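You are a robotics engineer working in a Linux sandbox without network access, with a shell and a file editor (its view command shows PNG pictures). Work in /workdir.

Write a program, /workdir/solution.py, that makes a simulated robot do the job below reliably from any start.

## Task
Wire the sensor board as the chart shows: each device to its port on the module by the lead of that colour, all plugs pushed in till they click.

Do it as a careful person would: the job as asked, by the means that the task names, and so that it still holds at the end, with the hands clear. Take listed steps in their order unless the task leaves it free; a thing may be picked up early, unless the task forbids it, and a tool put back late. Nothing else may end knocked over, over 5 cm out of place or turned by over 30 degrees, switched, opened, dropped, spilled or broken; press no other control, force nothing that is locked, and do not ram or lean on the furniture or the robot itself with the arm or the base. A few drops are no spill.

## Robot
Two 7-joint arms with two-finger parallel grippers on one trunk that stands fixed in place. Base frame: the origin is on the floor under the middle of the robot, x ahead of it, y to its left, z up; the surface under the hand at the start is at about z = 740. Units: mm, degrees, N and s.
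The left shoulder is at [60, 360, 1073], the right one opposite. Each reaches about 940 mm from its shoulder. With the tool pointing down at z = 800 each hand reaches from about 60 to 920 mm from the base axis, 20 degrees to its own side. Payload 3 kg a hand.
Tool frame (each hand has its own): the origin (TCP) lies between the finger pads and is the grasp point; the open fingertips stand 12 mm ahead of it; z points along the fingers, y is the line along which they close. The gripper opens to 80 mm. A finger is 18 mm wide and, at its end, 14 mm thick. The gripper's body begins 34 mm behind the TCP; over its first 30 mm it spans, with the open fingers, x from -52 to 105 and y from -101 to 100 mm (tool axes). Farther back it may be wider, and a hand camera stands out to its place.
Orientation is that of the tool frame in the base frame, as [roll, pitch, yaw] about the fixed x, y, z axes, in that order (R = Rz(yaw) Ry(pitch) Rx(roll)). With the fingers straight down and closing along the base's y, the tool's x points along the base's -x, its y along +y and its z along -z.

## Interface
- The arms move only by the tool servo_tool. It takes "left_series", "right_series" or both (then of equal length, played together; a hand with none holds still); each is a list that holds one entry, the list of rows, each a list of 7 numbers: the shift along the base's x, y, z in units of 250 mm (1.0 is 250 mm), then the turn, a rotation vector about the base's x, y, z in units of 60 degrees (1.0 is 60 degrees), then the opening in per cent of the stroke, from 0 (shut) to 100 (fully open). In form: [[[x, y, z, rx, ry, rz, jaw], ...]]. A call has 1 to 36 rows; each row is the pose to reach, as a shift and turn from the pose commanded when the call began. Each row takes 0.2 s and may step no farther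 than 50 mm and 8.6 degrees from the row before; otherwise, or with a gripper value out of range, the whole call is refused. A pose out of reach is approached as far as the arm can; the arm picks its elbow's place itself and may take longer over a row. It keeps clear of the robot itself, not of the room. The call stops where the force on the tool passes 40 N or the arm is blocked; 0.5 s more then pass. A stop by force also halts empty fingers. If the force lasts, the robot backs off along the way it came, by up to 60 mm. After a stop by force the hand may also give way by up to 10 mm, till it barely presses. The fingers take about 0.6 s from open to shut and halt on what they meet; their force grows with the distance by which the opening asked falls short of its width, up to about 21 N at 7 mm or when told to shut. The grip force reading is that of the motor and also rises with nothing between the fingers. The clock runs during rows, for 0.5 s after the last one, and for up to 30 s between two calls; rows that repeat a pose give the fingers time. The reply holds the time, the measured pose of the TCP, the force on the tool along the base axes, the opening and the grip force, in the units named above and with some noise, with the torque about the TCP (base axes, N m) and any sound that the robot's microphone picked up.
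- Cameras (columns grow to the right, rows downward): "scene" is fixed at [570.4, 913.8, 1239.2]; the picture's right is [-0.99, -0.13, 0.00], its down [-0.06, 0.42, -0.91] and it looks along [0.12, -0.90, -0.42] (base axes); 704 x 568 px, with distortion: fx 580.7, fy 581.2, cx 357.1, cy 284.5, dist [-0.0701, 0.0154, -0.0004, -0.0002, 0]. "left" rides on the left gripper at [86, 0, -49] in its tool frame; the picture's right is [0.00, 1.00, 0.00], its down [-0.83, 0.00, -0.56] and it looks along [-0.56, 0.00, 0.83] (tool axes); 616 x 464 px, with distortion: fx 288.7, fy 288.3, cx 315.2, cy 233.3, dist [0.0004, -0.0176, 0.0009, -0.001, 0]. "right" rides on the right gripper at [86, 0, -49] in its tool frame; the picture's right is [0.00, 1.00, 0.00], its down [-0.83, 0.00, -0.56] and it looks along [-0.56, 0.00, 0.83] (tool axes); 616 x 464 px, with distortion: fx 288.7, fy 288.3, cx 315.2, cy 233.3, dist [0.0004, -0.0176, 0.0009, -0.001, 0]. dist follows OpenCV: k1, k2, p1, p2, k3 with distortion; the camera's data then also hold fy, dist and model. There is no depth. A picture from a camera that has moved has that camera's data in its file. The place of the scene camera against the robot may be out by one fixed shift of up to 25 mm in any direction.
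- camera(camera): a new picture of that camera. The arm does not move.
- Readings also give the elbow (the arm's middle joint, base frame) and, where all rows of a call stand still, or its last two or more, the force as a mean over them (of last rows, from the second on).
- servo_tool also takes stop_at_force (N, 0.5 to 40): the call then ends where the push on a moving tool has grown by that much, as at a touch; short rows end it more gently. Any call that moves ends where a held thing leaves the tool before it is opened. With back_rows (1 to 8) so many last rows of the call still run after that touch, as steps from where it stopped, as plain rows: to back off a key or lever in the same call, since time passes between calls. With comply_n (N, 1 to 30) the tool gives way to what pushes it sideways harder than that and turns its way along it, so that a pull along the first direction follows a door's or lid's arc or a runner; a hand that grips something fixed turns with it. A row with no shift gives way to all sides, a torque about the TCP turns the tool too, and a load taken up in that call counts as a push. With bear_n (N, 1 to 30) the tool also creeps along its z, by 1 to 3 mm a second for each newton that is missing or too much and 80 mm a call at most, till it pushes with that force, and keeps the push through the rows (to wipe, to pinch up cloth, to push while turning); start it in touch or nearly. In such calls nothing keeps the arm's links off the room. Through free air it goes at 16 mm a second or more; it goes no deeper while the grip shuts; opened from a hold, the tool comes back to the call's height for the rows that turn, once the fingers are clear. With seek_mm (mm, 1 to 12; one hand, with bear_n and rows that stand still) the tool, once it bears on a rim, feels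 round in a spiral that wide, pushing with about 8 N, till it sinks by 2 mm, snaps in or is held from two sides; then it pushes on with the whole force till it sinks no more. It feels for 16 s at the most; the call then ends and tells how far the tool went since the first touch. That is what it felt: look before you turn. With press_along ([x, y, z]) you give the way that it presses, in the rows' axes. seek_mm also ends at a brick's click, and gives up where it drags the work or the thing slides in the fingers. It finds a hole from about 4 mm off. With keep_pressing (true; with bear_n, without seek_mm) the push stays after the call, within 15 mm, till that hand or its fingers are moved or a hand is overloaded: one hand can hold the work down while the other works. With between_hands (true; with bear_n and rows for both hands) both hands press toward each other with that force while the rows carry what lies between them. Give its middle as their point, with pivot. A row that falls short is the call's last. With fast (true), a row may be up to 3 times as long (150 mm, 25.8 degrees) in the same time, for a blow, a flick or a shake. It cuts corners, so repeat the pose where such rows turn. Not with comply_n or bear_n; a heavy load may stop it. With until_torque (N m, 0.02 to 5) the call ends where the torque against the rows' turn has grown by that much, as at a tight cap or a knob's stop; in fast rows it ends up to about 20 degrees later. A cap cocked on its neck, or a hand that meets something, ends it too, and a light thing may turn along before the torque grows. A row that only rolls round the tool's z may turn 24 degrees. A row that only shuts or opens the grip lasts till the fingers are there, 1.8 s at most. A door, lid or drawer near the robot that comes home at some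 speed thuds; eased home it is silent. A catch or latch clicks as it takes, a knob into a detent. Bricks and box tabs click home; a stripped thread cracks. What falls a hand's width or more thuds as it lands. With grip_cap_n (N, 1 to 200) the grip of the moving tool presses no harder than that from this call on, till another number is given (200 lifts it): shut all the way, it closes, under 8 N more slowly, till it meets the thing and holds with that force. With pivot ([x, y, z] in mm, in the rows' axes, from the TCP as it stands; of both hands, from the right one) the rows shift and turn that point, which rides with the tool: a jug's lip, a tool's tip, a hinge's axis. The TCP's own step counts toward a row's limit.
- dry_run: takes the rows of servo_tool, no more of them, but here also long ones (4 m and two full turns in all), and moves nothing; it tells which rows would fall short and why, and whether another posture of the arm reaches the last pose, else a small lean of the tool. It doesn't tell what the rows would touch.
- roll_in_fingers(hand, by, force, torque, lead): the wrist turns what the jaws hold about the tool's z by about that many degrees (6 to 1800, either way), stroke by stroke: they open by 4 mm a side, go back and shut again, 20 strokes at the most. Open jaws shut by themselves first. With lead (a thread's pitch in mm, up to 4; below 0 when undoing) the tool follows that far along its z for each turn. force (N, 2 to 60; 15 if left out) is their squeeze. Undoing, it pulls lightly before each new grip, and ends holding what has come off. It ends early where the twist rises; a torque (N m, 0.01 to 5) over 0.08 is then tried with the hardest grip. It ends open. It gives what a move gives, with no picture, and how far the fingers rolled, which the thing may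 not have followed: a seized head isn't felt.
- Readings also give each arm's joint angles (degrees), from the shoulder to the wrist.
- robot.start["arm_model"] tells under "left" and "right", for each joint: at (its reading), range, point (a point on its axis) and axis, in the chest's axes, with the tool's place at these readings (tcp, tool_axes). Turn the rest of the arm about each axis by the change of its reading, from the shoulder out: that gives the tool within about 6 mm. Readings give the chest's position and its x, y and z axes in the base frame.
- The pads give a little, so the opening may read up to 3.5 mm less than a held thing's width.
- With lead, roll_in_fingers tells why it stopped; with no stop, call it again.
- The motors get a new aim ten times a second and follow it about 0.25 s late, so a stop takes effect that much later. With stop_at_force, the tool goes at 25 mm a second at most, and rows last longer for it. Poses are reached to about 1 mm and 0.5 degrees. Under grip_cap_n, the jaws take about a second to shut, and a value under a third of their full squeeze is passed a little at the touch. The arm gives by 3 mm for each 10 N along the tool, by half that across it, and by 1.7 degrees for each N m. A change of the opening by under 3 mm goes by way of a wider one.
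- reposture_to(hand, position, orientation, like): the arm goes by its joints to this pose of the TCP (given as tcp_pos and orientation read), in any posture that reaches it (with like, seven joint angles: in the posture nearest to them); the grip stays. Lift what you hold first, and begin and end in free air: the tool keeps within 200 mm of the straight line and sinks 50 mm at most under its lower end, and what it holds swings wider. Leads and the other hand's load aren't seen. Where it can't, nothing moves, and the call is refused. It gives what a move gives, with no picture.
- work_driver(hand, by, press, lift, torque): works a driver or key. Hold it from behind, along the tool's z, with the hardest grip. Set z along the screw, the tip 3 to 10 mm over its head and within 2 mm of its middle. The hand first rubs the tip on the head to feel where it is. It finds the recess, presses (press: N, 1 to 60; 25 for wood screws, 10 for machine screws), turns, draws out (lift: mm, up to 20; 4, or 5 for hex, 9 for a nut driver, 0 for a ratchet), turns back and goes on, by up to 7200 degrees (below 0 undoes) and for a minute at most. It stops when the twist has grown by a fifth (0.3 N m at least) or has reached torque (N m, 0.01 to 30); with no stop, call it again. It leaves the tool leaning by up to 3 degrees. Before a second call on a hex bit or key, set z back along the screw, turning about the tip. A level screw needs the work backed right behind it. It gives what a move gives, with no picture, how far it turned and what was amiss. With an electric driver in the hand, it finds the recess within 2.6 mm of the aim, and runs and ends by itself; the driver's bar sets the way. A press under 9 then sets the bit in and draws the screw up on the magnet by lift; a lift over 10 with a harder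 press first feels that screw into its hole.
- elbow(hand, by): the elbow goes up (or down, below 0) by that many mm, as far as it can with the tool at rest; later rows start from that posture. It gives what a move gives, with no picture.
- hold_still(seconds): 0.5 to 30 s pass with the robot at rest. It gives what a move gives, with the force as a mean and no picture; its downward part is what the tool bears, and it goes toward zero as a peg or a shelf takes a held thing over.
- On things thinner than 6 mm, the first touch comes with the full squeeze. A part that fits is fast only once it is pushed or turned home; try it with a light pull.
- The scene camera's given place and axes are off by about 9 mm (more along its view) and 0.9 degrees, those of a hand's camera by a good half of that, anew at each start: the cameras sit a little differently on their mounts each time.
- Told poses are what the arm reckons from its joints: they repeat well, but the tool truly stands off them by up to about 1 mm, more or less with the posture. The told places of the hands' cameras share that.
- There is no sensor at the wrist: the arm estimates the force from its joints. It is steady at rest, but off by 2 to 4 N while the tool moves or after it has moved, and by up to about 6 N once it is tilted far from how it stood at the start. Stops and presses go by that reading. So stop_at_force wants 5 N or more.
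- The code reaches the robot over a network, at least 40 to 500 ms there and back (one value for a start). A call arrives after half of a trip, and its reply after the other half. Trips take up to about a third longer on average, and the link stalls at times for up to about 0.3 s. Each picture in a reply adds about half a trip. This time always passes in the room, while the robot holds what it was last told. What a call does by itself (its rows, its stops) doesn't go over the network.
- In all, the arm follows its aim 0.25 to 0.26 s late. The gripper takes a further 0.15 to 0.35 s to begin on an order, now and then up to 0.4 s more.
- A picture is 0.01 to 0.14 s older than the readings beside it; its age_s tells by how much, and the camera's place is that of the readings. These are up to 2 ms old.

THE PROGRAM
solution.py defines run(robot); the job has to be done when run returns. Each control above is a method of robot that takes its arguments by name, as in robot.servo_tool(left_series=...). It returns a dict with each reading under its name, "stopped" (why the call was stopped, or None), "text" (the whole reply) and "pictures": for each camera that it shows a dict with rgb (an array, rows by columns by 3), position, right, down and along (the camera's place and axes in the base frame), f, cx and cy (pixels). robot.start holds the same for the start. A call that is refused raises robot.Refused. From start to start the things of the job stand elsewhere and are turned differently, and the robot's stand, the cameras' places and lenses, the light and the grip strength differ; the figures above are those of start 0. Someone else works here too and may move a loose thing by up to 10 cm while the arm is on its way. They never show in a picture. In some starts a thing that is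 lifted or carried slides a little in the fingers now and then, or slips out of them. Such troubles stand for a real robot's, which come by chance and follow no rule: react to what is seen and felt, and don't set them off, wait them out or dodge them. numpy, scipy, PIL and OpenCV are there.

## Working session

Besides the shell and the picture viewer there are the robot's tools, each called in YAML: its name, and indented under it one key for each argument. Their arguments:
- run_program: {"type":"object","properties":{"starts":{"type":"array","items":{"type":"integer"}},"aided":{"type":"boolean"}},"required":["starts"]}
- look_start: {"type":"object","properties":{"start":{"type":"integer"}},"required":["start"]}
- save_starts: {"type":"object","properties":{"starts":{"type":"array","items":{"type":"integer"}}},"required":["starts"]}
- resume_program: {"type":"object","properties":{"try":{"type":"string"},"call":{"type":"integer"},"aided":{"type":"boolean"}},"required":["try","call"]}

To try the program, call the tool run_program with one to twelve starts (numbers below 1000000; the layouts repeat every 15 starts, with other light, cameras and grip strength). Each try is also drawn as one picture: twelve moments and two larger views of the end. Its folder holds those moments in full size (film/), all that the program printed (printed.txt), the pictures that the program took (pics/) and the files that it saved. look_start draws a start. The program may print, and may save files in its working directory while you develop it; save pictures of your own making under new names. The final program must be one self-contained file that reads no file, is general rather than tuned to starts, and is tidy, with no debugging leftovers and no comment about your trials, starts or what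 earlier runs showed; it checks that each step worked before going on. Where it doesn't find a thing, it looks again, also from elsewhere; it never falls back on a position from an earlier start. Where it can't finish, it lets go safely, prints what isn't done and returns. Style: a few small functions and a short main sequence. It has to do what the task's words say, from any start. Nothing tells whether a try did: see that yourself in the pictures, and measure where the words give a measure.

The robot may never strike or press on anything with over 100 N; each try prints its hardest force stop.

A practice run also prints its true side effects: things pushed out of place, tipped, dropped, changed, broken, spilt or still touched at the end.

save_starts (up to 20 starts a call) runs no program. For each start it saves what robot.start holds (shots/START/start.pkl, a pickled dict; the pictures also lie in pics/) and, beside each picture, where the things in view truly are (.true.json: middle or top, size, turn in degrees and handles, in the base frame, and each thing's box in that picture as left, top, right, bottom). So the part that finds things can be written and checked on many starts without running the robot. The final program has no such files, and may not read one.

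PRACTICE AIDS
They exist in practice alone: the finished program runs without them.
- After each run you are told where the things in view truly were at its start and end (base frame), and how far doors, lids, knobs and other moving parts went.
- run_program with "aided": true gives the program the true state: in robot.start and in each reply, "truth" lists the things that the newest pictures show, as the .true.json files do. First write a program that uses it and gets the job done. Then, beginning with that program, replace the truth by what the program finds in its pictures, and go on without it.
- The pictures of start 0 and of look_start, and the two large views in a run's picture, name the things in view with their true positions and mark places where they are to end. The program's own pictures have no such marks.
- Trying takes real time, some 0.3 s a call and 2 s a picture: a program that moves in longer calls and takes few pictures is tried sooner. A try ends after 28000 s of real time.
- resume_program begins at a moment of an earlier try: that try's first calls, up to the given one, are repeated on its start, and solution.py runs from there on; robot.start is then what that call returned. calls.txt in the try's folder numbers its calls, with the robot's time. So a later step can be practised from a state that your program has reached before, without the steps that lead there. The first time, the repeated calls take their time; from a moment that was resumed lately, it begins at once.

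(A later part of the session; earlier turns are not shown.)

```bash
cd /workdir; cat dev/p5_act.py; cat dev/dbg.py
```

```text
# ---------------------------------------------------------------- doing it

GRIP = 9.0        # from a held plug's middle back to the tool's origin ...
SAG = 8.4         # ... and from its axis up to the tool's origin
SEATED = -17.0    # x of the middle of a plug that has clicked in
VIEW = 90.0       # height at which a hanging plug is looked at, with the bench behind it ...
HANG = 170.0      # ... and at which it is caught


def look_closely(hand, board, point, heading, height):
    """A plan of the surroundings of a point, from straight above it."""
    hand.rise()
    hand.move([*(point - 45 * toward(heading))[:2], SAFE], heading)
    low, high = np.maximum(point[:2] - 65, board.low), np.minimum(point[:2] + 65, board.high)
    return Plan([hand.look()], board.boxes(), low, high, height)


def find_plug(hand, board, colour, point, heading):
    """The plug that was seen at this point, as it lies now; None if it has gone."""
    plugs = look_closely(hand, board, point, heading, PLUG_RADIUS).plugs(colour)
    return next((plug for plug in plugs if np.linalg.norm(plug.middle - point) < 9), None)


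def find_cable(hand, board, colour, point, heading):
    """The cable's middle and its heading near this point; None if it has gone."""
    plan = look_closely(hand, board, point, heading, 2.5)
    cells = plan.points[plan.masks[colour] & (np.linalg.norm(plan.points - point, axis=-1) < 13)]
    if len(cells) > 30:
        along = np.linalg.svd(cells - cells.mean(0), full_matrices=False)[2][0]
        return Plug(cells.mean(0), heading + wrap(2 * (np.degrees(np.arctan2(along[1], along[0])) - heading)) / 2)


def touch_bench(hand, tilt):
    """Lower the fingers onto the bench; False if something else is under them."""
    low = touch_height(tilt)
    spot = [*hand.position[:2], low - 4]
    for _ in range(2):
        hand.move(spot, tilt=tilt, pace=1.5, stop_at_force=6)
        if hand.position[2] < low + 2.2:
            return hand.move(hand.position + 0.7 * UP, tilt=tilt)
    return False


def rake(board, step):
    """Set the shut fingers behind a lead and draw it toward the robot."""
    hand, point, tilt = step.hand, step.point, step.tilt
    hand.opening = 0.0
    cable = find_cable(hand, board, step.colour, point, 0)
    if cable is None:
        return
    x, y, low = cable.middle[0] + step.behind - 2, point[1], touch_height(tilt)
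    back = np.clip(x + 52, 0, 22)
    if all(hand.move([x - back, y, z], 0, tilt) for z in (120, low + 22)):
        hand.move([x, y, low + np.clip(-8 - x, 1, 17)], 0, tilt, pace=3, stop_at_force=6)
        touch_bench(hand, tilt)
        hand.move([step.goal_x - 2, y, hand.position[2] + 0.5], 0, TILT, pace=5, stop_at_force=8)
        hand.move(hand.position + [np.clip(-70 - hand.position[0], -15, 12), 0, 25], pace=10)


def take(board, step):
    """Close the fingers on a plug or a cable that lies on the bench."""
    hand, tilt = step.hand, TILT * step.on_plug
    hand.opening = JAWS
    found = (find_plug if step.on_plug else find_cable)(hand, board, step.colour, step.point, step.heading)
    if found is None:
        return
    point, heading = found.middle - GRIP * step.on_plug * toward(found.heading), hand.unwrap(found.heading)
    if all(hand.move([*point[:2], z], heading, tilt) for z in (SAFE, touch_height(tilt) + 18)) and touch_bench(hand, tilt):
        hand.grip(0)
        if not (hand.has_plug if step.on_plug else hand.has_lead and hand.gap < 6.5):
            hand.grip(JAWS)


def let_go(hand):
    """Set down what the hand holds and draw the fingers away from it."""
    if hand.has_lead:
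        if hand.position[2] > 300:
            hand.move([-160, 10 + 20 * hand.side, 470], 90 * hand.side, pace=15)
            hand.move([-160, 40 + 330 * hand.side, 60], pace=15)
        elif hand.position[2] > 100:
            hand.move([-160, hand.position[1], 70], pace=15)
        hand.grip(28)
        hand.move(hand.position + [-15, 0, 80], tilt=hand.tilt)


def pull_out(hand, top, heading):
    """Draw a held lead out from under the others; if it snags, ease it back and return False."""
    for position, *turn in (([*hand.position[:2], 190], hand.heading, hand.tilt), (top, heading, TILT)):
        if hand.has_lead and hand.position[2] < position[2]:
            hand.move(position, *turn, pace=15, stop_at_force=15)
            if hand.has_lead and hand.reply["stopped"]:
                log('NOTE snag', hand.position)  # DEBUG
                hand.move([-140, hand.position[1] - 130 * toward(hand.heading)[1], 85], tilt=hand.tilt, pace=12)
                return False
    return hand.has_lead


def hoist(hand, drop, heading):
    """Let a held lead hang still; returns about where its lower plug is, or None if it did not come up."""
    plug = np.array([-135, 20 + 182 * hand.side, VIEW])
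    spot = plug + (68 if hand.has_plug else 36) * toward(heading) + (drop - VIEW) * UP
    if not pull_out(hand, spot + 130 * UP, heading):
        return None
    # The plug's nose rests on the bench for a moment and then leaves it slowly, which stops its swing.
    for height, pace in ((10, 15), (46, 1.5), (VIEW, 6)):
        hand.move(spot + height * UP, heading, pace=pace)
    return plug if hand.has_lead else None


def find_hanging(hand, colour, guess):
    """The middle and the axis of a hanging plug, from three sides."""
    for turns in ((160, 115, 70), (75, 110, 155)):
        views = [hand.look_at(guess, hand.side * turn, -17, 250) for turn in turns]
        keep('c', (colour, guess, [_pack(v) for v in views]))  # DEBUG
        found = hanging_plug(views, colour, guess)
        if found:
            return found


def level(holder, catcher, drop):
    """Bring the hands side by side from one over the other, with the lead slack between them."""
    side = holder.side
    middle = np.array([-160, 20 + 100 * side, HANG])
    move_both([holder, catcher], [(middle + drop * np.array([0, 0.3 * side, 0.62]), 90 * side, TILT),
                                  (middle - drop * np.array([0, 0.3 * side, 0]), -90 * side, -30)], pace=20)
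    move_both([holder, catcher], [(middle + [0, 0.39 * drop * hand.side - 60 * side, 20], 10 * hand.side, TILT)
                                  for hand in (holder, catcher)], pace=20)


def pinch(holder, catcher, middle, axis):
    """Raise a hanging plug and close the free hand on it from the side, as it would on one that lies on the bench."""
    heading, rise = 90 * catcher.side, (HANG - middle[2]) * UP
    lean = np.arctan2(axis @ toward(heading), -axis[2])
    if abs(lean) > 0.3:
        return False
    holder.move(holder.position + rise, pace=8)
    away, tilt = np.cos(lean) * toward(heading) + np.sin(lean) * UP, TILT - 90 + np.degrees(lean)
    if holder.has_lead and all(catcher.move(middle + rise - GRIP * axis + back * away, heading, tilt, pace)
                               for back, pace in ((60, 25), (SAG, 12))):
        catcher.grip(0)
    if not catcher.has_plug:
        catcher.grip(50)
        catcher.move(catcher.position + 90 * away, tilt=catcher.tilt)
    return catcher.has_plug


def catch(holder, catcher, colour, drop):
    """Hang a lead from one hand, take its lower plug with the other and bring the hands level.

    A kinked lead's plug hangs aslant, so each new attempt turns the lead another way.
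    """
    let_go(catcher)
    catcher.opening = 50.0
    for turn in (90, 15, 145):
        catcher.park()
        guess = hoist(holder, drop, holder.side * turn) if holder.has_lead else None
        found = guess is not None and find_hanging(catcher, colour, guess)
        if found and pinch(holder, catcher, *found):
            level(holder, catcher, drop)
            return True
    return False


def clicked(hand):
    return "snap" in hand.reply["text"].partition("heard")[2]


def rock_home(hand, socket):
    """Press on a plug that binds in its socket, and rock it up and down."""
    _, y, z = socket + SAG * UP - hand.position
    hand.servo([[0, y / 250, (z + lift) / 250, 0, 0, 0, 0] for lift in (0, 0, -1.5, -3, -3, -1, 1, 3, 3, 1, 0, 0)],
               bear_n=20, press_along=[1, 0, 0])


def plug_in(hand, board, k):
    """Push the held plug into a socket until it clicks, and let go of it either way."""
    socket = board.sockets[k]
    hand.move(socket + [-100, 0, 70], 0, pace=25)
    in_hand(hand)  # DEBUG
    for lift in (0, -3, 3):
        if not hand.has_plug or not hand.move(socket + [-57, 0, SAG + lift], 0, pace=15):
            break
        hand.move(socket + [-44, 0, SAG + lift], 0, pace=4, stop_at_force=8)
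        hand.stay(4, bear_n=15, seek_mm=5, press_along=[1, 0, 0])
        short = SEATED - GRIP - hand.position[0]
        if not clicked(hand) and -2 < short < 8:
            rock_home(hand, socket)
        if clicked(hand):
            board.filled[k] = 0
        if clicked(hand) or short < -2:     # past the seat without a click, the plug has slid in the fingers
            break
    if k not in board.filled:
        hand.move(socket + [-90, 0, SAG], 0, pace=8)
    let_go(hand)


def plug_both(hands, board, colour):
    """Plug in the two held ends of a lead, the one farther from the board's middle first."""
    ys = board.sockets[:, 1]
    (first, j), (second, k) = sorted(zip(hands, board.pair(colour)), key=lambda job: -abs(ys[job[1]] - ys.mean()))
    move_both([first, second], [([-170, ys[j], 170], 0, TILT),
                                ([-170, ys[j] + 280 * second.side, 170], 10 * second.side, TILT)])
    first.reach_posture()
    if first.has_plug and second.has_plug:
        plug_in(first, board, j)
    if j in board.filled and second.has_plug:
        first.park()
        plug_in(second, board, k)


def wire(hands, board, colour, drop):
    """With a lead in one hand, get a plug into each hand and plug both in; a plug that is lost is caught again."""
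    for _ in range(4):
        catcher, holder = sorted(hands, key=lambda hand: (hand.has_plug, hand.has_lead))
        loose = holder.has_lead and not any(k in board.filled for k in board.pair(colour))
        if not loose or not catch(holder, catcher, colour, DROP if holder.has_plug else drop):
            break
        if holder.has_plug and catcher.has_plug:
            plug_both(hands, board, colour)
    free(hands)


def free(hands):
    """Leave both hands empty."""
    other, holder = sorted(hands, key=lambda hand: hand.has_lead)
    if holder.has_lead:
        let_go(other)
        other.park()
        let_go(holder)


def mend(hands, board, k):
    """Take a plug out of its socket, and plug it in again or, if its other end is loose, wire the whole lead anew."""
    pair = board.pair(board.colours[k])
    hand = hands[pair.index(k)]
    hands[1 - pair.index(k)].park()
    hand.opening = 28.0
    grip = board.sockets[k] + [SEATED - GRIP - max(board.filled.pop(k) - 2, 0), 0, SAG]
    hand.move(grip + [-140, 0, 120], 0)
    hand.reach_posture()
    if hand.move(grip + [-15, 0, 50], 0) and hand.move(grip, pace=5, stop_at_force=8):
        hand.grip(0)
    hand.move(hand.position + [-45, 0, 0], pace=5)
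    if any(j in board.filled for j in pair):
        plug_in(hand, board, k)
    else:
        wire(hands, board, board.colours[k], DROP)


def work(hands, board):
    """Look, take one step and look again, until a look shows every plug in its socket."""
    for _ in range(35):
        views = overview(hands)
        board.inspect(views)
        inspected(hands, board, views)  # DEBUG
        if board.faulty() is not None:
            mend(hands, board, board.faulty())
            continue
        if len(board.filled) == len(board.sockets):
            return
        step = Scene(hands, board, views).next_step()
        if step is None:
            raise Stuck("no loose lead can be reached")
        board.tried.append(step.point)
        hands[1 - hands.index(step.hand)].park()
        if isinstance(step, Rake):
            rake(board, step)
        else:
            take(board, step)
            wire(hands, board, step.colour, step.drop)
    raise Stuck("too many attempts failed")


def run(robot):
    hands, board = [Hand(robot, "left"), Hand(robot, "right")], None
    try:
        board = survey(hands)
        board.find_edges(overview(hands))
        work(hands, board)
    except (Stuck, robot.Refused) as reason:
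        with suppress(robot.Refused):
            free(hands)
            overview(hands)
        left = [colour for colour in COLOURS if not (board and all(k in board.filled for k in board.pair(colour)))]
        print(f"Not done ({reason}); leads not wired: {', '.join(left)}")
_F=[];_N=[0]
def log(*a):
    if not _F:_F.append(open('log.txt','w'))
    print(*a,file=_F[0],flush=True)
def save(im,tag):
    Image.fromarray(im).save('d%02d_%s.jpg'%(_N[0],tag),quality=88)
_servo=Hand.servo
def _heard(r):return ' '.join(l for l in r['text'].split('\n') if l.startswith('heard'))[:50]
def _why(r):return (r['stopped'] or '').split('): ')[-1][:44]
def _logged(self,rows,**o):
    goal=self.position+np.array(rows[-1][:3])@self.frame*250
    ok=_servo(self,rows,**o);r=self.reply;n=self.name;_C[0]+=1
    err=np.linalg.norm(goal-self.position)
    log('  %d %s'%(_C[0],n[0]),self.position,'h%.0f'%self.heading,'E%.1f'%err,'F',np.round(r[n+'_force']).astype(int),'g%.1f'%self.gap,'q',np.round(r[n+'_joint angles']).astype(int),_why(r),_heard(r),'FAR' if err>4 and ok else '','ELBOW%d'%r['left_elbow'][1] if r['left_elbow'][1]>610 else '')
    return ok
Hand.servo=_logged;_C=[0]
_look=Hand.look
def _looked(self):
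    _C[0]+=1;return _look(self)
Hand.look=_looked
_both=move_both
def move_both(hands,poses,pace=25,**k):
    _both(hands,poses,pace);r=hands[0].reply;ok=not r['stopped'];_C[0]+=1
    errs=[np.linalg.norm(h.position-p[0]) for h,p in zip(hands,poses)]
    log('  %d both'%_C[0],*[str(h.position)+' h%.0f E%.1f g%.1f F%s'%(h.heading,e,h.gap,np.round(r[h.name+'_force']).astype(int)) for h,e in zip(hands,errs)],_why(r),_heard(r),'FAR' if max(errs)>4 and ok else '','ELBOW%d'%r['left_elbow'][1] if r['left_elbow'][1]>610 else '')
def _pack(v):
    d=dict(v.__dict__);d['rgb']=cv2.imencode('.png',v.rgb.astype(np.uint8))[1];return d
def inspected(hands,board,views):
    _N[0]+=1
    if hands[0].reply['t']>1150 and len(board.filled)<10:raise Stuck('dev time cap')
    pickle.dump((dict(board.__dict__),[(h.origin,h.frame,h.mount) for h in hands],[_pack(v) for v in views]),open('s%02d.pkl'%_N[0],'wb'))
    log('LOOK',_N[0],'call',_C[0],' '.join('%d:%.0f/%.1f'%(k,board.filled.get(k,99),f) for k,f in sorted(getattr(board,'fits',{}).items())))
    if board.faulty() is not None or len(board.filled)==10:
        t='mend %s'%board.faulty() if board.faulty() is not None else 'DONE t%.0f'%hands[0].reply['t'];log('STEP',_N[0],t)
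        im=np.ascontiguousarray(photo(Plan(views,[((900,0,0),(901,1,1))],board.low,board.high,loop_height)));cv2.putText(im,'%d %s'%(_N[0],t),(4,im.shape[0]-6),0,.5,(255,255,255),1);save(im,'step')
_next=Scene.next_step
def _stepped(self):
    s=_next(self);t=describe(s)
    log('STEP',_N[0],'call',_C[0],'t%.0f'%max(h.reply['t'] for h in self.hands),t);save(paint(self,s,'%d %s'%(_N[0],t)),'step');return s
Scene.next_step=_stepped
def keep(tag,data):pickle.dump(data,open('%s%02d_%03d.pkl'%(tag,_N[0],_C[0]),'wb'))
def in_hand(hand):
    v=hand.look();keep('h',(_pack(v),hand.position,hand.axes,hand.name))
```

```bash
cd /workdir; cat dev/p1_see.py dev/p2_map.py
```

```text
"""Wire the sensor board as its chart shows.

Lengths are in mm and angles in degrees.  Once the board is found, all places are in its
frame: x = 0 on the socket faces (the robot stands at -x), y along the row, z = 0 on the bench.
"""
from collections import Counter, namedtuple
from contextlib import suppress
from itertools import permutations, product

import cv2
import numpy as np
from scipy import ndimage, sparse
from scipy.optimize import least_squares
from scipy.sparse.csgraph import dijkstra
from scipy.spatial import cKDTree
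from scipy.spatial.transform import Rotation

COLOURS = ("yellow", "orange", "green", "purple", "black")
BENCH_TINT = np.array([0.87, 1.03, 1.15])   # the blue of the bench, as a ratio to white
SOCKET_HEIGHT = 49.2
PLUG_RADIUS = 7.5
UP = np.array([0.0, 0.0, 1.0])

Plug = namedtuple("Plug", "middle heading")


class Stuck(Exception):
    """The job cannot go on."""


def toward(heading):
    angle = np.radians(heading)
    return np.stack([np.cos(angle), np.sin(angle), 0 * angle], -1)


def wrap(angle):
    return (angle + 180) % 360 - 180


def grid(xs, ys, zs):
    return np.stack(np.meshgrid(xs, ys, zs, indexing="ij"), -1).squeeze().astype(float)


# ---------------------------------------------------------------- cameras, sockets and chart

class View:
    """A picture and the camera that took it."""

    def __init__(self, picture, origin, frame, mount):
        u, _, vt = np.linalg.svd(np.array([picture[k] for k in ("right", "down", "along")], float).T)
        self.told = (np.array(picture["position"]) - origin) @ frame, frame.T @ u @ vt
        self.focal = np.array([picture["f"], picture["fy"]])
        self.centre = np.array([picture["cx"], picture["cy"]])
        self.distortion = picture["dist"]
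        self.rgb = np.asarray(picture["rgb"], np.float32)
        self.remount(mount)

    def remount(self, mount):
        """Correct the told camera pose by a shift and a turn in the camera's own axes."""
        position, axes = self.told
        self.position = position + axes @ mount[:3]
        self.axes = axes @ Rotation.from_rotvec(mount[3:], degrees=True).as_matrix()
        return self

    def project(self, points):
        local = (points - self.position) @ self.axes
        x, y = np.moveaxis(np.clip(local[..., :2] / np.maximum(local[..., 2:], 1.0), -1.5, 1.5), -1, 0)
        k1, k2, p1, p2, k3 = self.distortion
        rr = x * x + y * y
        radial = 1 + rr * (k1 + rr * (k2 + rr * k3))
        return np.stack([x * radial + 2 * p1 * x * y + p2 * (rr + 2 * x * x),
                         y * radial + 2 * p2 * x * y + p1 * (rr + 2 * y * y)], -1) * self.focal + self.centre

    def sample(self, points):
        """The colours seen at a 2-D array of points; NaN outside the picture."""
        pixels = self.project(points).astype(np.float32)
        return cv2.remap(self.rgb, pixels, None, cv2.INTER_LINEAR, borderValue=(np.nan,) * 3)

    def carry_to(self, points, axis, value):
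        """Move points along their lines of sight until one coordinate has the given value."""
        rays = points - self.position
        return self.position + rays * (value - self.position[axis]) / rays[..., axis, None]


def ring_centre(view, guess):
    """The point where the brightness gradients around a socket meet."""
    steps = np.arange(-13, 13.1, 0.25)
    offsets = grid([0], steps, steps)
    weight = np.clip(12 - np.linalg.norm(offsets, axis=-1), 0, 1)
    centre = guess.copy()
    for _ in range(5):
        grey = cv2.GaussianBlur(view.sample(centre + offsets).mean(-1), (0, 0), 2.5)
        if np.isnan(grey).any():
            return None
        along_y, along_z = np.gradient(grey)
        across = np.stack([along_z * weight, -along_y * weight], -1).reshape(-1, 2)
        centre[1:] += np.linalg.lstsq(across, (across * offsets[..., 1:].reshape(-1, 2)).sum(1), rcond=None)[0]
    return centre


def find_rings(view, face, height):
    """Points on the upright plane x = face where the view shows a dark hole in an even ring."""
    points = grid([face], np.arange(-500, 600), height + np.arange(-50, 50))
    grey = cv2.GaussianBlur(view.sample(points).mean(-1), (0, 0), 1.2)
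    ring = np.array([np.roll(grey, np.round(7 * toward(a)[:2]).astype(int), (0, 1)) for a in np.arange(0, 360, 22.5)])
    score = np.nan_to_num((ring.mean(0) - grey) / (ring.std(0) + 0.05 * ring.mean(0) + 1))
    peaks = points[(score > 5) & (score == ndimage.maximum_filter(score, 15))]
    return [centre for centre in (ring_centre(view, peak) for peak in peaks) if centre is not None]


def fit_row(shots, hands):
    """Fit the hands' camera mounts and a level row of sockets to the (hand, view) shots.

    Updates the mounts and returns the sockets that were seen more than once, left to right.
    """
    split = 6 * len(hands)
    fit = start = np.r_[np.concatenate([hand.mount for hand in hands]), 0, 0, SOCKET_HEIGHT]
    leeway = np.r_[np.tile([20, 20, 40, 2, 2, 2], len(hands)), 200, 200, 200]
    sightings = []

    def mount(fit, hand):
        return fit[:split].reshape(-1, 6)[hands.index(hand)]

    def row(fit):
        (face, skew, height), ys = fit[split:split + 3], fit[split + 3:]
        return np.c_[face + skew * ys / 100, ys, np.full(len(ys), height)]

    def misfit(fit):
        prior = (fit[:split + 3] - start) / leeway
        return np.concatenate([prior] + [(view.remount(mount(fit, hand)).project(row(fit)[which]) - pixels).ravel()
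                                         for hand, view, which, pixels in sightings])

    for hand, view in shots:
        face, _, height = fit[split:split + 3]
        rings = find_rings(view.remount(mount(fit, hand)), face, height)
        which, pixels = [], []
        for ring in rings:
            x, y, _ = view.carry_to(ring, 2, height)
            if abs(x - face) < 40:
                if not (abs(fit[split + 3:] - y) < 19).any():
                    fit = np.r_[fit, y]
                which.append(abs(fit[split + 3:] - y).argmin())
                pixels.append(view.project(ring))
        if which:
            sightings.append((hand, view, which, np.array(pixels)))
            fit = least_squares(misfit, fit, loss="soft_l1", f_scale=0.5).x
    for hand in hands:
        hand.mount = mount(fit, hand)
    seen = Counter(k for _, _, which, _ in sightings for k in which)
    sockets = row(fit)[[k for k in seen if seen[k] > 1]]
    return sockets[np.argsort(-sockets[:, 1])]


def tints(ratio):
    """Warmth (red over blue), greenness and brightness of colours given as a ratio to a backdrop."""
    red, green, blue = np.moveaxis(np.log(ratio + 0.02), -1, 0)
    return red - blue, green - (red + blue) / 2, ratio.mean(-1)


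def colour_masks(ratio):
    """Where each lead colour, and bare metal, shows in colours given as a ratio to the bench."""
    warm, green, bright = tints(ratio)
    neutral = (warm > 0.14) & (warm < 0.55) & (abs(green + 0.03) < 0.14)
    return {"yellow": (warm > 0.7) & (green > 0.16 * warm), "orange": (warm > 0.7) & (green <= 0.16 * warm),
            "green": (green > 0.25) & (green > 0.8 * warm), "purple": (green < -0.25) & (warm < 0.5),
            "black": neutral & (bright < 0.75), "metal": neutral & (bright >= 0.75)}


def read_chart(view, sockets):
    """The lead colour for each socket, from picture rows that cross one line below every socket."""
    rgb = cv2.GaussianBlur(view.rgb, (1, 3), 0)
    ratio = rgb / np.maximum(cv2.morphologyEx(rgb, cv2.MORPH_CLOSE, np.ones((1, 15))), 1)
    masks = colour_masks(ratio / BENCH_TINT)
    order = slice(None, None, -1 if view.axes[1, 0] > 0 else 1)
    votes = Counter()
    for row, shade in enumerate(ratio.min(-1)):
        runs, count = ndimage.label(shade < 0.6)
        if count != len(sockets):
            continue
        columns = np.ravel(ndimage.minimum_position(shade, runs, range(1, count + 1)))[order]
        colours = tuple(next((c for c in COLOURS if masks[c][row, column]), None) for column in columns)
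        paired = None not in colours and set(Counter(colours).values()) == {2}
        if paired and abs(np.corrcoef(columns, sockets[:, 1])[0, 1]) > 0.997:
            votes[colours] += 1
    return next((colours for colours, count in votes.most_common(1) if count >= 3), None)


# ---------------------------------------------------------------- the board and the leads on the bench

def box_distance(boxes, points):
    """Distance of each point from the nearest box."""
    return np.min([np.linalg.norm(points - np.clip(points, low, high), axis=-1) for low, high in boxes], 0)


def box_hides(boxes, eye, points):
    """Which points the boxes screen from the eye."""
    rays = points - eye + 1e-9
    hidden = np.zeros(points.shape[:-1], bool)
    for low, high in boxes:
        a, b = (low - eye) / rays, (high - eye) / rays
        hidden |= np.maximum(np.minimum(a, b).max(-1), 0) < np.minimum(np.maximum(a, b).min(-1), 1)
    return hidden


class Board:
    """The sockets, which of them are filled, the room that the board takes up and the bench's edges."""

    def __init__(self, sockets, colours):
        self.sockets, self.colours, self.tried = sockets, colours, []
        self.filled = {}        # socket: how far its plug stands out of its seat
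        ys = sockets[:, 1]
        ports = [y for y in ys if np.sort(abs(ys - y))[1] < 50]
        self.solids = [((43, ys[-1] - 65, 0), (100, ys[0] + 35, 173)),              # plate
                       ((0, ports[-1] - 32, 22), (45, ports[0] + 30, 95))]          # module
        self.solids += [((0, y - 19, 31), (45, y + 19, 141)) for y in ys if y not in ports]
        self.solids += [((-15, (a + b) / 2 - 8, 41), (0, (a + b) / 2 + 8, 57))      # capped ports
                        for a, b in zip(ports, ports[1:]) if a - b > 63]
        self.low, self.high = np.array([-300, ys[-1] - 180]), np.array([45, ys[0] + 230])

    def boxes(self):
        return self.solids + [((-46, y - 8, 41), (0, y + 8, 58)) for y in self.sockets[list(self.filled), 1]]

    def pair(self, colour):
        """The left and the right socket of a colour."""
        return [k for k, wanted in enumerate(self.colours) if wanted == colour]

    def find_edges(self, views):
        """Narrow the working area to the bench's front and left edge."""
        plan = Plan(views, self.solids, self.low, self.high, 0.0)
        self.low[0] = plan.points[np.argmax(plan.masks["bare"].mean(1) > 0.5), 0, 0] + 2
        self.high[1] = plan.points[0, -1 - np.argmax(plan.masks["bare"].mean(0)[::-1] > 0.5), 1] - 2

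    def inspect(self, views):
        """Check that the plugs are still in their sockets, by where each one's coloured body ends."""
        plan = Plan(views, self.solids, (-52, self.low[1]), (2, self.high[1]), SOCKET_HEIGHT + 7)
        for k in list(self.filled):
            strip = grid(np.arange(-50, 0), self.sockets[k, 1] + np.arange(-4, 5), [0])
            body = plan.masks[self.colours[k]][plan.cells(strip)].mean(1)
            fit = np.convolve(body, np.r_[-np.ones(6), np.ones(18)], "valid") / 18
            self.filled[k] = 21.5 - fit.argmax()
            self.fits = getattr(self, 'fits', {}); self.fits[k] = round(fit.max(), 2)  # DEBUG
            if fit.max() < 0.35:
                del self.filled[k]

    def faulty(self):
        """A socket whose plug stands out, or whose lead is not plugged in at its other end."""
        return next((k for k, out in self.filled.items()
                     if out > 5 or not all(j in self.filled for j in self.pair(self.colours[k]))), None)


def bench_colour(view):
    pixels = view.rgb[::4, ::4].reshape(-1, 3)
    warm, green, _ = tints(pixels / 255)
    bluish = pixels[(warm > -0.5) & (warm < -0.08) & (abs(green) < 0.15)]
    return np.median(bluish, 0) if len(bluish) > 500 else 130 * BENCH_TINT


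def sort_colours(ratio):
    """Masks of the lead colours, of metal and of bare bench in a picture given as a ratio to the bench."""
    warm, green, bright = tints(ratio)
    masks = colour_masks(ratio)
    coloured = ndimage.binary_dilation(np.any([masks[c] for c in COLOURS if c != "black"], 0), iterations=2)
    smooth = ndimage.gaussian_filter(np.nan_to_num(bright), 0.8)
    masks["black"] |= (smooth < np.where(warm > 0, 0.72, 0.55) * ndimage.grey_closing(smooth, 9)) & ~coloured
    masks = {name: ndimage.binary_opening(mask, np.ones((2, 2))) for name, mask in masks.items()}
    return masks | {"bare": (abs(warm) < 0.14) & (abs(green) < 0.14) & ~masks["black"]}


def unit(vectors):
    return vectors / np.linalg.norm(vectors, axis=-1, keepdims=True)


def hanging_score(view, masks, colour, poses):
    """How well a hanging plug fits the view at each pose: its middle, and the slope of its axis in x and y."""
    parts = ((colour, 1.0, 7.5, (-14, -10, -6, -2, 1, 4), (-6, -3, 3, 6)), (colour, 0.3, 2.5, (-36, -31, -26, -22), (-1, 1)),
             (colour, -0.5, 0, (-14, -6, 2, 10), (-9.5, 9.5)), (colour, -0.3, 0, (-34, -30, -26), (-6, 6)),
             (colour, -0.4, 7.5, (8, 10, 13), (-4, 0, 4)), ("bare", -0.4, 7.5, (10, 13, 16), (-5, 0, 5)),
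             ("black", 0.3, 4, (25, 27), (-2.5, 2.5)), ("black", -0.3, 0, (35, 37), (-2, 2)),
             ("black", -0.2, 0, (26, 29), (-6, 6)))
    middles, axes = poses[:, :3], unit(np.c_[poses[:, 3:], -np.ones(len(poses))])
    across = unit(np.cross(axes, view.position - middles))
    score = 0
    for name, weight, radius, downs, sides in parts:
        down, side = (a.reshape(-1, 1, 1) for a in np.meshgrid(downs, sides))
        skin = down * axes + side * across + np.sqrt(np.maximum(radius ** 2 - side ** 2, 0)) * np.cross(across, axes)
        pixels = view.project(middles + skin).astype(np.float32)
        score = score + weight * cv2.remap(masks[name].astype(np.float32), pixels, None, cv2.INTER_LINEAR).mean(0)
    return score


def hanging_plug(views, colour, guess):
    """The middle and the axis of a plug that hangs near a point; None unless all views show it there."""
    ratios = [view.rgb / bench_colour(view) for view in views]
    masks = [sort_colours(ratio) | {"black": np.clip((0.55 - ratio.max(-1)) / 0.2, 0, 1)} for ratio in ratios]
    random = np.random.default_rng(0)
    poses = np.r_[guess, 0, 0] + random.uniform(-1, 1, (30000, 5)) * [55, 55, 45, 0.4, 0.4]
    for spread in np.geomspace(3, 0.4, 14):
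        scores = np.array([hanging_score(view, mask, colour, poses) for view, mask in zip(views, masks)])
        best = np.argsort(-scores.sum(0))[:100]
        pose, fits = poses[best].mean(0), scores[:, best].mean(1)
        poses = np.repeat(poses[best], 20, 0) + spread * random.normal(size=(2000, 5)) * [1, 1, 1, 0.04, 0.04]
    log('  hanging', colour, pose[:3], np.degrees(np.arctan(pose[3:])), np.round(fits * 100))  # DEBUG
    if fits.mean() > 0.7 and fits.min() > 0.55:
        return pose[:3], unit(np.r_[pose[3:], -1])


class Plan:
    """A top view, one cell to the mm and sorted into colours, of what lies at a height over the bench."""

    def __init__(self, views, screens, low, high, height=PLUG_RADIUS):
        self.points = grid(np.arange(low[0], high[0]), np.arange(low[1], high[1]), [0])
        self.points[..., 2] = height(self.points[..., 0]) if callable(height) else height
        ratio = np.full(self.points.shape, np.nan)
        nearest = np.full(self.points.shape[:2], np.inf)
        for view in views:
            colours = view.sample(self.points) / bench_colour(view)
            fingers = view.project(self.points)[..., 1] > view.centre[1] + 104
            hidden = np.isnan(colours[..., 0]) | fingers | box_hides(screens, view.position, self.points)
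            distance = np.linalg.norm(self.points - view.position, axis=-1)
            better = (distance < nearest) & ~hidden
            ratio[better], nearest[better] = colours[better], distance[better]
        self.seen, self.ratio = np.isfinite(nearest), ratio  # DEBUG
        self.masks = sort_colours(ratio)

    def cells(self, points):
        cells = np.round(points[..., :2] - self.points[0, 0, :2]).astype(int)
        return tuple(np.clip(cells[..., k], 0, self.points.shape[k] - 1) for k in (0, 1))

    def plug_score(self, colour, middles, headings):
        """How well a plug (coloured body, metal collar, black nose) fits at each middle and heading."""
        own, metal, black, bare = (self.masks[name] for name in (colour, "metal", "black", "bare"))
        parts = ((own, 1.0, np.arange(-15, 5, 2), (-5.5, -2, 2, 5.5)), (own, 0.3, (-26, -23, -20), (-2, 2)),
                 (own, -0.5, np.arange(-25, 5, 4), (-10, 10)), (metal, 0.6, (7.5, 10, 12.5, 15), (-3, -1, 1, 3)),
                 (bare, -0.4, (8, 11, 14), (-4, 0, 4)), (black, 0.5, (18.5, 21, 24, 27), (-2, 0, 2)),
                 (black, -0.3, (21, 24, 27), (-7, 7)), (black, -0.2, (31, 33), (-2, 0, 2)))
        along, across = toward(headings), toward(headings + 90)
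        score = 0
        for layer, weight, us, vs in parts:
            u, v = (a.reshape(-1, 1, 1, 1) for a in np.meshgrid(us, vs))
            score = score + weight * layer[self.cells(middles[:, None] + u * along + v * across)].mean(0)
        return score

    def plugs(self, colour):
        """The plugs of one colour that lie in view, best fit first."""
        thick = ndimage.distance_transform_edt(self.masks[colour])
        found = []
        while thick.max() >= 4 and len(found) < 10:
            middle, heading = self.points.reshape(-1, 3)[thick.argmax()], 0
            thick[np.linalg.norm(self.points - middle, axis=-1) < 16] = 0
            for reach, step, turns, spread in ((14, 2, np.arange(0, 360, 10), 0), (3, 0.5, np.arange(-8, 9), 0.03)):
                steps = np.arange(-reach, reach + 0.1, step)
                middles, headings = middle + grid(steps, steps, [0]).reshape(-1, 3), heading + turns
                score = self.plug_score(colour, middles, headings)
                best = np.argwhere(score >= score.max() - spread)[:None if spread else 1]
                middle, heading = middles[best[:, 0]].mean(0), headings[best[:, 1]].mean()
            found.append((score.max(), Plug(middle, wrap(heading))))
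        plugs = []
        for score, plug in sorted(found, key=lambda pair: -pair[0]):
            if score > 1.55 and all(np.linalg.norm(plug.middle - other.middle) > 14 for other in plugs):
                plugs.append(plug)
        self.scores = sorted(round(s, 2) for s, _ in found)[::-1]  # DEBUG
        return plugs

    def trace(self, colour, start, finish=None):
        """Points 2 mm apart along a lead, from one point on it to another or to as far as it shows."""
        depth, bare = ndimage.distance_transform_edt(self.masks[colour])[::2, ::2], self.masks["bare"][::2, ::2]
        cost = np.where(depth > 0, 0.3 / np.maximum(depth, 1) ** 2, np.where(bare, 8.0, 2.0)).ravel()
        points, index = self.points[::2, ::2].reshape(-1, 3), np.arange(depth.size).reshape(depth.shape)
        pairs = ((index[1:], index[:-1]), (index[:, 1:], index[:, :-1]),
                 (index[1:, 1:], index[:-1, :-1]), (index[1:, :-1], index[:-1, 1:]))
        a, b = (np.concatenate([pair[k].ravel() for pair in pairs]) for k in (0, 1))
        weights = (cost[a] + cost[b]) * np.linalg.norm(points[a] - points[b], axis=1) / 4
        away = np.linalg.norm(points - start, axis=1)
        total, before = dijkstra(sparse.csr_matrix((weights, (a, b)), (depth.size,) * 2), False, away.argmin(), True)
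        cells = [np.argmax(away - 1.5 * total) if finish is None else np.linalg.norm(points - finish, axis=1).argmin()]
        while before[cells[-1]] >= 0:
            cells.append(before[cells[-1]])
        line = ndimage.gaussian_filter1d(points[cells[::-1]], 3, axis=0, mode="nearest")
        line = np.vstack([start, line, points[cells[0]]])
        run = np.r_[0, np.cumsum(np.linalg.norm(np.diff(line[:, :2], axis=0), axis=1))]
        return np.stack([np.interp(np.arange(0, run[-1] + 2.1, 2), run, line[:, k]) for k in range(3)], -1)
```

```bash
cd /workdir; cat dev/p4_plan.py; cat lg.py; cat ln.sh; ls runs | tail -12
```

```text
# ---------------------------------------------------------------- choosing the next step

SPAN = 465.0      # between the middles of a straight lead's plugs
DROP = 427.0      # from a hand that holds one plug down to the middle of the other, hanging free
JAWS = 22.0       # opening with which the fingers come down on a plug or a cable

End = namedtuple("End", "colour plug path hidden")      # the path starts at this end, `hidden` short of its plug
Rake = namedtuple("Rake", "hand colour point behind tilt goal_x")
Hold = namedtuple("Hold", "hand colour point heading on_plug drop")


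def loop_height(x):
    """About how high a lead stands over the bench once it is plugged in."""
    return np.interp(x, [-220, -60], [15, SOCKET_HEIGHT])


def outward(path):
    """Heading of a path, at each of its points, toward its start."""
    ahead = ndimage.gaussian_filter1d(path, 4, axis=0, order=1, mode="nearest")
    return np.degrees(np.arctan2(-ahead[:, 1], -ahead[:, 0]))


def patch(point, heading, along, across):
    """Points laid out along and across a heading."""
    u, v = (a.reshape(-1, 1) for a in np.meshgrid(along, across))
    return point + u * toward(heading) + v * toward(heading + 90)


def distance(points, lines):
    """Distance over the bench from each point to the nearest of the lines."""
    return cKDTree(np.vstack([np.full((1, 3), 1e4), *lines])[:, :2]).query(points[..., :2])[0]


def cheapest(options):
    """The step with the least cost among (cost, step) pairs."""
    return min(options, key=lambda option: option[0], default=(0, None))[1]


class Scene:
    """The leads as they lie at one moment, and what the hands can do with them."""

    def __init__(self, hands, board, views):
        self.hands, self.board = hands, board
        self.plan = Plan(views, board.boxes(), board.low, board.high, 4.0)
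        raised = Plan(views, board.solids, board.low, (-42, board.high[1]), loop_height)
        self.wired, self.loops, self.ends, self.outlines = [], [], [], {}
        for colour in COLOURS:
            tails = [board.sockets[k] + [-46, 0, 0] for k in board.pair(colour) if k in board.filled]
            if tails:
                self.wired.append(colour)
                self.loops.append(raised.trace(colour, *tails))
            else:
                self.add_loose(colour)

    def add_loose(self, colour):
        """Find a lead on the bench: its two ends, and points that cover it for a cable's radius around each."""
        plugs = self.plan.plugs(colour)[:2]
        known = [plug.middle for plug in plugs]
        if not known:
            blobs, count = ndimage.label(self.plan.masks[colour])
            if not count:
                return
            cells = self.plan.points[blobs == np.bincount(blobs.ravel())[1:].argmax() + 1]
            known = [self.plan.trace(colour, cells[len(cells) // 2])[-1]]
        path = self.plan.trace(colour, *known)
        hidden = max(SPAN - 2 * len(path), 0) / max(2 - len(plugs), 1)
        for plug, line in zip(plugs + [None, None], (path, path[::-1])):
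            self.ends.append(End(colour, plug, line, 0 if plug else hidden))
        self.outlines[colour] = np.vstack([path] + [patch(*plug, np.arange(-24, 27, 3), (-5, 0, 5)) for plug in plugs])

    def covered(self, colour):
        """How many other loose leads lie over a lead: where two cross, the lower one's colour is broken."""
        def broken(one, by):
            cells, near = self.plan.cells(self.outlines[one]), distance(self.outlines[one], [self.outlines[by]]) < 4
            return (~self.plan.masks[one][cells] & self.plan.masks[by][cells] & near).sum()
        return sum(broken(colour, other) > broken(other, colour) for other in self.outlines if other != colour)

    def room(self, colour, points):
        """Free space between the points and the nearest other lead."""
        loose = [outline for other, outline in self.outlines.items() if other != colour]
        return min(distance(points, loose).min() - 2.5, distance(points, self.loops).min() - 5)

    def clear(self, hand, point, heading, tilt, margin=2.5):
        """Whether the hand can stand with its fingertips on the bench at this point."""
        position = point * [1, 1, 0] + touch_height(tilt) * UP
        on_bench = (point[:2] > self.board.low + [10, 20]).all() and point[1] < self.board.high[1] - 15
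        return on_bench and hand.reaches(position, heading, tilt) \
            and box_distance(self.board.boxes(), position + HAND @ tool_axes(heading, tilt).T).min() > margin

    def bother(self, hand, point):
        """A cost for reaching over to the other hand's side, and for a spot that has been tried before."""
        over = max(hand.side * (60 - point[1]), 0)
        tried = sum(np.linalg.norm(point[:2] - spot[:2]) < 15 for spot in self.board.tried)
        return over * (1 + over / 50) + 150 * tried

    def hooks(self, end, run):
        """Whether a lead, held `run` from its plug, has its short end under a loop."""
        nose = patch(*end.plug, np.arange(0, 30, 3), [0]) if end.plug else end.path[:1]
        return distance(np.vstack([nose, end.path[:int(run - end.hidden) // 2 + 1]]), self.loops).min() < 12

    def holds(self, end):
        """The ways, with their costs, to take a lead at this end: by the plug, or else by the cable."""
        headings = outward(end.path)
        spots = [(end.path[k], headings[k], end.hidden + 2 * k) for k in range(6, len(end.path) - 6, 3)]
        spots = [spot for spot in spots if 44 <= spot[2] <= 115] + ([(*end.plug, 0)] if end.plug else [])
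        for (point, heading, run), hand in product(spots, self.hands):
            grip, tilt = (point, 0) if run else (point - 9 * toward(heading), TILT)
            room = self.room(end.colour, patch(grip + (run == 0) * 2 * toward(heading), heading,
                                               np.arange(-10, 11, 5), np.linspace(-1, 1, 13) * (JAWS / 2 + 14)))
            if room > 0 and grip[0] < -55 and self.clear(hand, grip, heading, tilt):
                cost = (200 + run / 3) * (run > 0) + 450 * self.hooks(end, run) + 12 * max(7 - room, 0)
                yield (cost + self.bother(hand, point),
                       Hold(hand, end.colour, point, hand.unwrap(heading), run == 0, SPAN - run if run else DROP))

    def track(self, point, length):
        """Points from this one toward the robot, as far as a finger can go without straining a wired loop."""
        track = point + np.arange(0, length, 4)[:, None] * [-1, 0, 0]
        for loop in self.loops:
            taut = np.linalg.norm(track[:, None, :2] - loop[[0, -1], :2], axis=-1).sum(-1) > SPAN - 100
            track = track[np.cumsum((np.cumsum(distance(track, [loop]) < 20) > 0) & taut) == 0]
        return track

    def rakes(self, end, goal_x):
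        """The ways, with their costs, to draw an end toward the robot with a fingertip set behind it."""
        own = self.outlines[end.colour]
        others = [outline for colour, outline in self.outlines.items() if colour != end.colour]
        for k in range(0, len(end.path) - 15, 3):
            point = end.path[k]
            track = self.track(point, max(point[0] - goal_x, 30))
            if len(track) < 5 or track[-1, 0] < self.board.low[0] + 40:
                continue
            edge = own[(abs(own[:, 1] - point[1]) < 15) & (abs(own[:, 0] - point[0]) < 30), 0].max() + 9 * (k < 20)
            cost = abs(end.hidden + 2 * k - 55) + max(track[-1, 0] - goal_x, 0) + 25 * max(10 - len(track), 0) \
                + 80 * sum((distance(track, [line]) < 14).any() for line in others) \
                + 40 * sum((distance(track, [line]) < 20).any() for line in self.loops)
            for hand, tilt, behind in product(self.hands, (TILT, 45), (11, 8, 6)):
                tip = np.array([edge + behind, point[1], 0])
                if self.clear(hand, tip - [2, 0, 0], 0, tilt, 0.7):
                    tight = 25 * max(4 - self.room(end.colour, patch(tip, 0, (0, 3), np.arange(-14, 15, 4))), 0)
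                    yield (cost + tight + 2 * (tilt - TILT) + 8 * (11 - behind) + self.bother(hand, point),
                           Rake(hand, end.colour, point, tip[0] - point[0], tilt, track[-1, 0] + edge - point[0] + 6))

    def spanned(self, end, wired):
        """Whether the loop of any of these leads runs over an end, or would once it is wired."""
        spans = (self.board.sockets[self.board.pair(colour), 1] for colour in wired)
        return any(low - 40 < end.path[0, 1] < high + 40 for high, low in spans)

    def trouble(self, end, wired):
        """How hard an end is to get at once these leads are wired."""
        x = end.path[0, 0]
        return np.interp(x, [-100, 30], [0, 150]) + self.spanned(end, wired) * np.interp(x, [-200, -110], [200, 800])

    def outlook(self, ends, wired):
        """The least trouble, over all orders, in wiring the leads of these ends after those that are wired."""
        return min((sum(min(self.trouble(end, wired + list(order[:k])) for end in ends if end.colour == colour)
                        for k, colour in enumerate(order))
                    for order in permutations({end.colour for end in ends})))

    def comb(self):
        """A rake for a lead that lies so close to the board that seated plugs would bar the way to it."""
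        def buried(end):
            return sum(self.trouble(end, [colour]) for colour in COLOURS if colour != end.colour)
        ends = [min(pair, key=buried) for pair in zip(self.ends[::2], self.ends[1::2])]
        return cheapest((cost + 2 * rake.point[0], rake) for end in ends if end.path[:85, 0].min() > -62
                        for cost, rake in self.rakes(end, -90) if cost < 750 and rake.point[0] > -55)

    def options(self):
        """All holds and rakes, costed so that each lead keeps an end that no loop runs over."""
        for end in self.ends:
            rest = [other for other in self.ends if other.colour != end.colour]
            extra = 250 * self.covered(end.colour) + self.outlook(rest, self.wired + [end.colour])
            depth = np.percentile(self.outlines[end.colour][:, 0], 20)
            yield from ((cost + extra - depth / 2, hold) for cost, hold in self.holds(end))
            yield from ((cost + extra + depth + 500 + self.trouble(end, self.wired), rake)
                        for cost, rake in self.rakes(end, -135 if self.spanned(end, self.wired) else -170))

    def next_step(self):
        """A Rake, a Hold, or None if nothing can be done."""
        return self.comb() or cheapest(self.options())
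import sys,re,glob
# compact story of a run: steps, catches, insertions, sounds
for R in sorted(glob.glob('/workdir/runs/'+sys.argv[1])):
    out=R.split('/')[-1]
    for l in open(R+'/log.txt'):
        w=l.split()
        if l.startswith('STEP'):
            t=re.sub(r'call \d+ t\d+ ','',l[5:].strip());out+='\n'+re.sub(r' (h-?\d+ d\d+( b0)?|\+\d+ t\d+.*)$','',t)+':'
            continue
        if l.startswith('LOOK'):continue
        if w[0]=='hanging':
            n=[float(x) for x in re.findall(r'-?\d+\.\d*',l)];f=n[5:8]
            out+=' %s(%d,%d|%d,%d)'%('C' if sum(f)/3>70 and min(f)>55 else 'c',sum(f)/3,min(f),n[3],n[4]);continue
        if w[0]=='NOTE':out+=' ['+' '.join(w[1:])+']';continue
        if w[0]=='repost':out+=' R'*(float(w[-1])<16 and float(w[-1])>5);continue
        h=l.partition('heard:')[2]
        for s,t in(('snap','+'),('pop','POP'),('thud','THUD')):
            if s in h:out+=' '+t+(w[0] if t!='+' else '')
        if 'snap' not in h and ('sank' in l or 'spiral' in l or 'felt' in l):out+=' x'+w[0]
        if 'ELBOW' in l and 'ELBOW' not in out.split('\n')[-1]:out+=' '+w[-1]+'@'+w[0]
        for s in('FAR','passed','blocked','left the'):
            if s in l:out+=' %s%s%s'%(s.replace(' the',''),w[0],w[1][0])
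    print(out)
awk -v a=$2 -v b=$3 '$1+0>=a && $1+0<=b' /workdir/runs/$1/log.txt | sed -E 's/  +/ /g; s/the force on the tool changed by as much as/touch/; s/it sank and bears again, or is held from two/sank/' | cut -c1-${4:-140}
019_start22
019_start23
019_start24
019_start28
020_start30
020_start36
020_start37
020_start38
020_start39
020_start41
020_start43
020_start44
```

```bash
cd /workdir; python3 lg.py '020*' | cut -c1-260
```

```text
020_start30 [chart 10 ygpgyopbob]
1 rake l purple (-6,195):
2 rake l yellow (-10,339):
3 hold l orange plug (-163,252): C(117,114|1,2) + +
4 rake l black (-106,264):
5 hold l black plug (-163,318): C(98,84|1,1) + +
6 rake l purple (-89,248):
7 hold l green plug (-205,343): C(109,109|1,1) R + +
8 hold l purple plug (-190,299): C(111,111|1,2) R + +
9 rake l yellow (-88,346):
10 hold l yellow plug (-96,424): C(114,112|1,0) FAR328l + FAR331l FAR338r + FAR341r
11 DONE t773:
020_start36 [chart 10 ygpgyopbob]
1 rake l purple (-43,339):
2 rake r yellow (-40,-107):
3 rake r black (-13,-183):
4 hold r orange plug (-198,-207): c(40,-13|15,12) c(60,23|1,-7) c(66,-18|3,0) c(86,8|0,3) C(120,112|0,-2) FAR137r
5 hold r orange cable (-180,-204): C(86,56|4,0) c(67,-8|0,2) c(62,-12|4,6) C(102,70|-1,-1) FAR211r
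6 hold l orange plug (-159,30): C(136,123|-20,5) + +
7 hold l green plug (-196,389): C(112,104|1,2) R + +
8 rake l purple (-84,338):
9 rake r black (-53,-206):
10 hold l purple plug (-186,379): C(110,107|1,1) R + +
11 rake r yellow (-93,-176):
12 rake r yellow (-158,-154):
13 hold r yellow plug (-194,-196): C(115,106|3,-2) + +
14 hold r black plug (-120,-290): C(108,102|1,-2) + +
15 DONE t1146:
020_start37 [chart 10 ygpgyopbob]
1 rake l black (-12,149): passed43l
2 rake r black (-24,-13):
3 rake r black (-12,-180):
4 hold r purple plug (-121,-98): c(67,35|5,-16) c(68,-14|3,1) C(117,114|2,0) R + x139 + FAR140r FAR142r
5 hold r orange plug (-177,-301): C(114,113|1,-2) + +
6 hold l green plug (-170,372): C(105,100|0,3) x226 + FAR227l FAR229l x236 + FAR237r FAR239r
7 rake r black (-80,-208):
8 hold r black plug (-187,-253): C(116,100|1,-2) + +
9 rake l yellow (-76,336):
10 hold l yellow plug (-168,389): C(116,114|2,2) FAR346b x351 FAR353l FAR364l FAR366l FAR368l c(0,0|-30,20) FAR370l FAR372l FAR374l c(0,0|19,0) FAR381l FAR383l FAR385l c(0,0|10,15) FAR387l FAR389l FAR391l c(0,0|-5,3) FAR398l FAR400l FAR402l c(0,0|-30,20) FAR40
11 hold r yellow plug (-179,-315): C(119,114|-6,1) + +
12 DONE t1170:
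020_start38 [chart 10 ygpgyopbob]
1 rake r orange (-48,-101):
2 rake l yellow (-7,338):
3 hold r green plug (-196,-113): C(113,109|2,-1) R + +
4 hold r purple plug (-144,-98): C(107,106|1,-2) R + +
5 rake l yellow (-83,350):
6 hold l yellow plug (-191,387): C(117,113|0,1) FAR201b + +
7 rake r orange (-80,-102):
8 hold r orange cable (-148,-45): C(114,114|1,1) C(126,116|2,9) + +
9 rake r black (-97,-197):
10 hold r black plug (-132,-258): C(105,84|1,-4) + +
11 DONE t892:
020_start39 [chart 10 ygpgyopbob]
1 rake r yellow (-6,-178):
2 hold r purple plug (-144,-100): C(107,101|1,-2) + +
3 hold l green plug (-217,394): C(117,115|1,2) R + +
4 rake r yellow (-88,-204):
5 rake r yellow (-154,-191):
6 hold r orange plug (-187,-290): C(112,108|1,-1) + +
7 hold r yellow plug (-177,-227): C(113,111|1,-2) x253 + FAR256l +
8 hold r black plug (-158,-152): C(94,84|1,-4) + +
9 DONE t782:
020_start41 [chart 10 ygpgyopbob]
1 rake r yellow (-42,-185):
2 hold r orange plug (-197,-242): C(113,112|4,-1) + +
3 hold r green plug (-209,-149): C(113,104|2,-2) + +
4 rake l purple (-68,387):
5 rake l purple (-71,417):
6 hold l purple plug (-167,409): C(113,109|2,1) R + +
7 rake r yellow (-73,-200):
8 rake r yellow (-171,-203):
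9 hold r black plug (-206,-313): C(106,100|1,-2) + +
10 hold r yellow plug (-218,-325): C(116,113|-2,0) FAR324b R + +
11 DONE t732:
020_start43 [chart 10 ygpgyopbob]
1 rake l purple (-42,270):
2 rake l yellow (-25,268):
3 rake l black (-21,116):
4 rake r black (-23,28):
5 rake r black (-10,-184):
6 hold l orange plug (-185,197): C(118,116|1,1) R + +
7 rake r black (-51,-256):
8 hold r black plug (-189,-291): C(122,117|1,-2) + +
9 rake l purple (-70,309):
10 rake l purple (-104,275):
11 hold l green plug (-105,405): C(115,114|0,2) + +
12 rake l purple (-145,259):
13 hold l purple plug (-164,337): C(115,115|0,2) + +
14 rake l yellow (-82,346):
15 hold l yellow plug (-152,408): C(118,116|1,1) FAR393b + +
16 DONE t949:
020_start44 [chart 10 ygpgyopbob]
1 rake r black (-39,-182):
2 hold l black plug (-143,177): C(114,101|1,2) + +
3 hold r orange plug (-183,-254): left108r
4 hold r orange plug (-180,-261): C(107,103|2,-2) + +
5 rake l purple (-11,268):
6 hold l green plug (-193,378): C(121,115|1,2) R + +
7 hold l yellow plug (-114,416): C(117,116|1,1) + +
8 hold r purple cable (-104,-25): C(86,73|1,-3) C(125,113|0,13) R + +
9 DONE t831:
```

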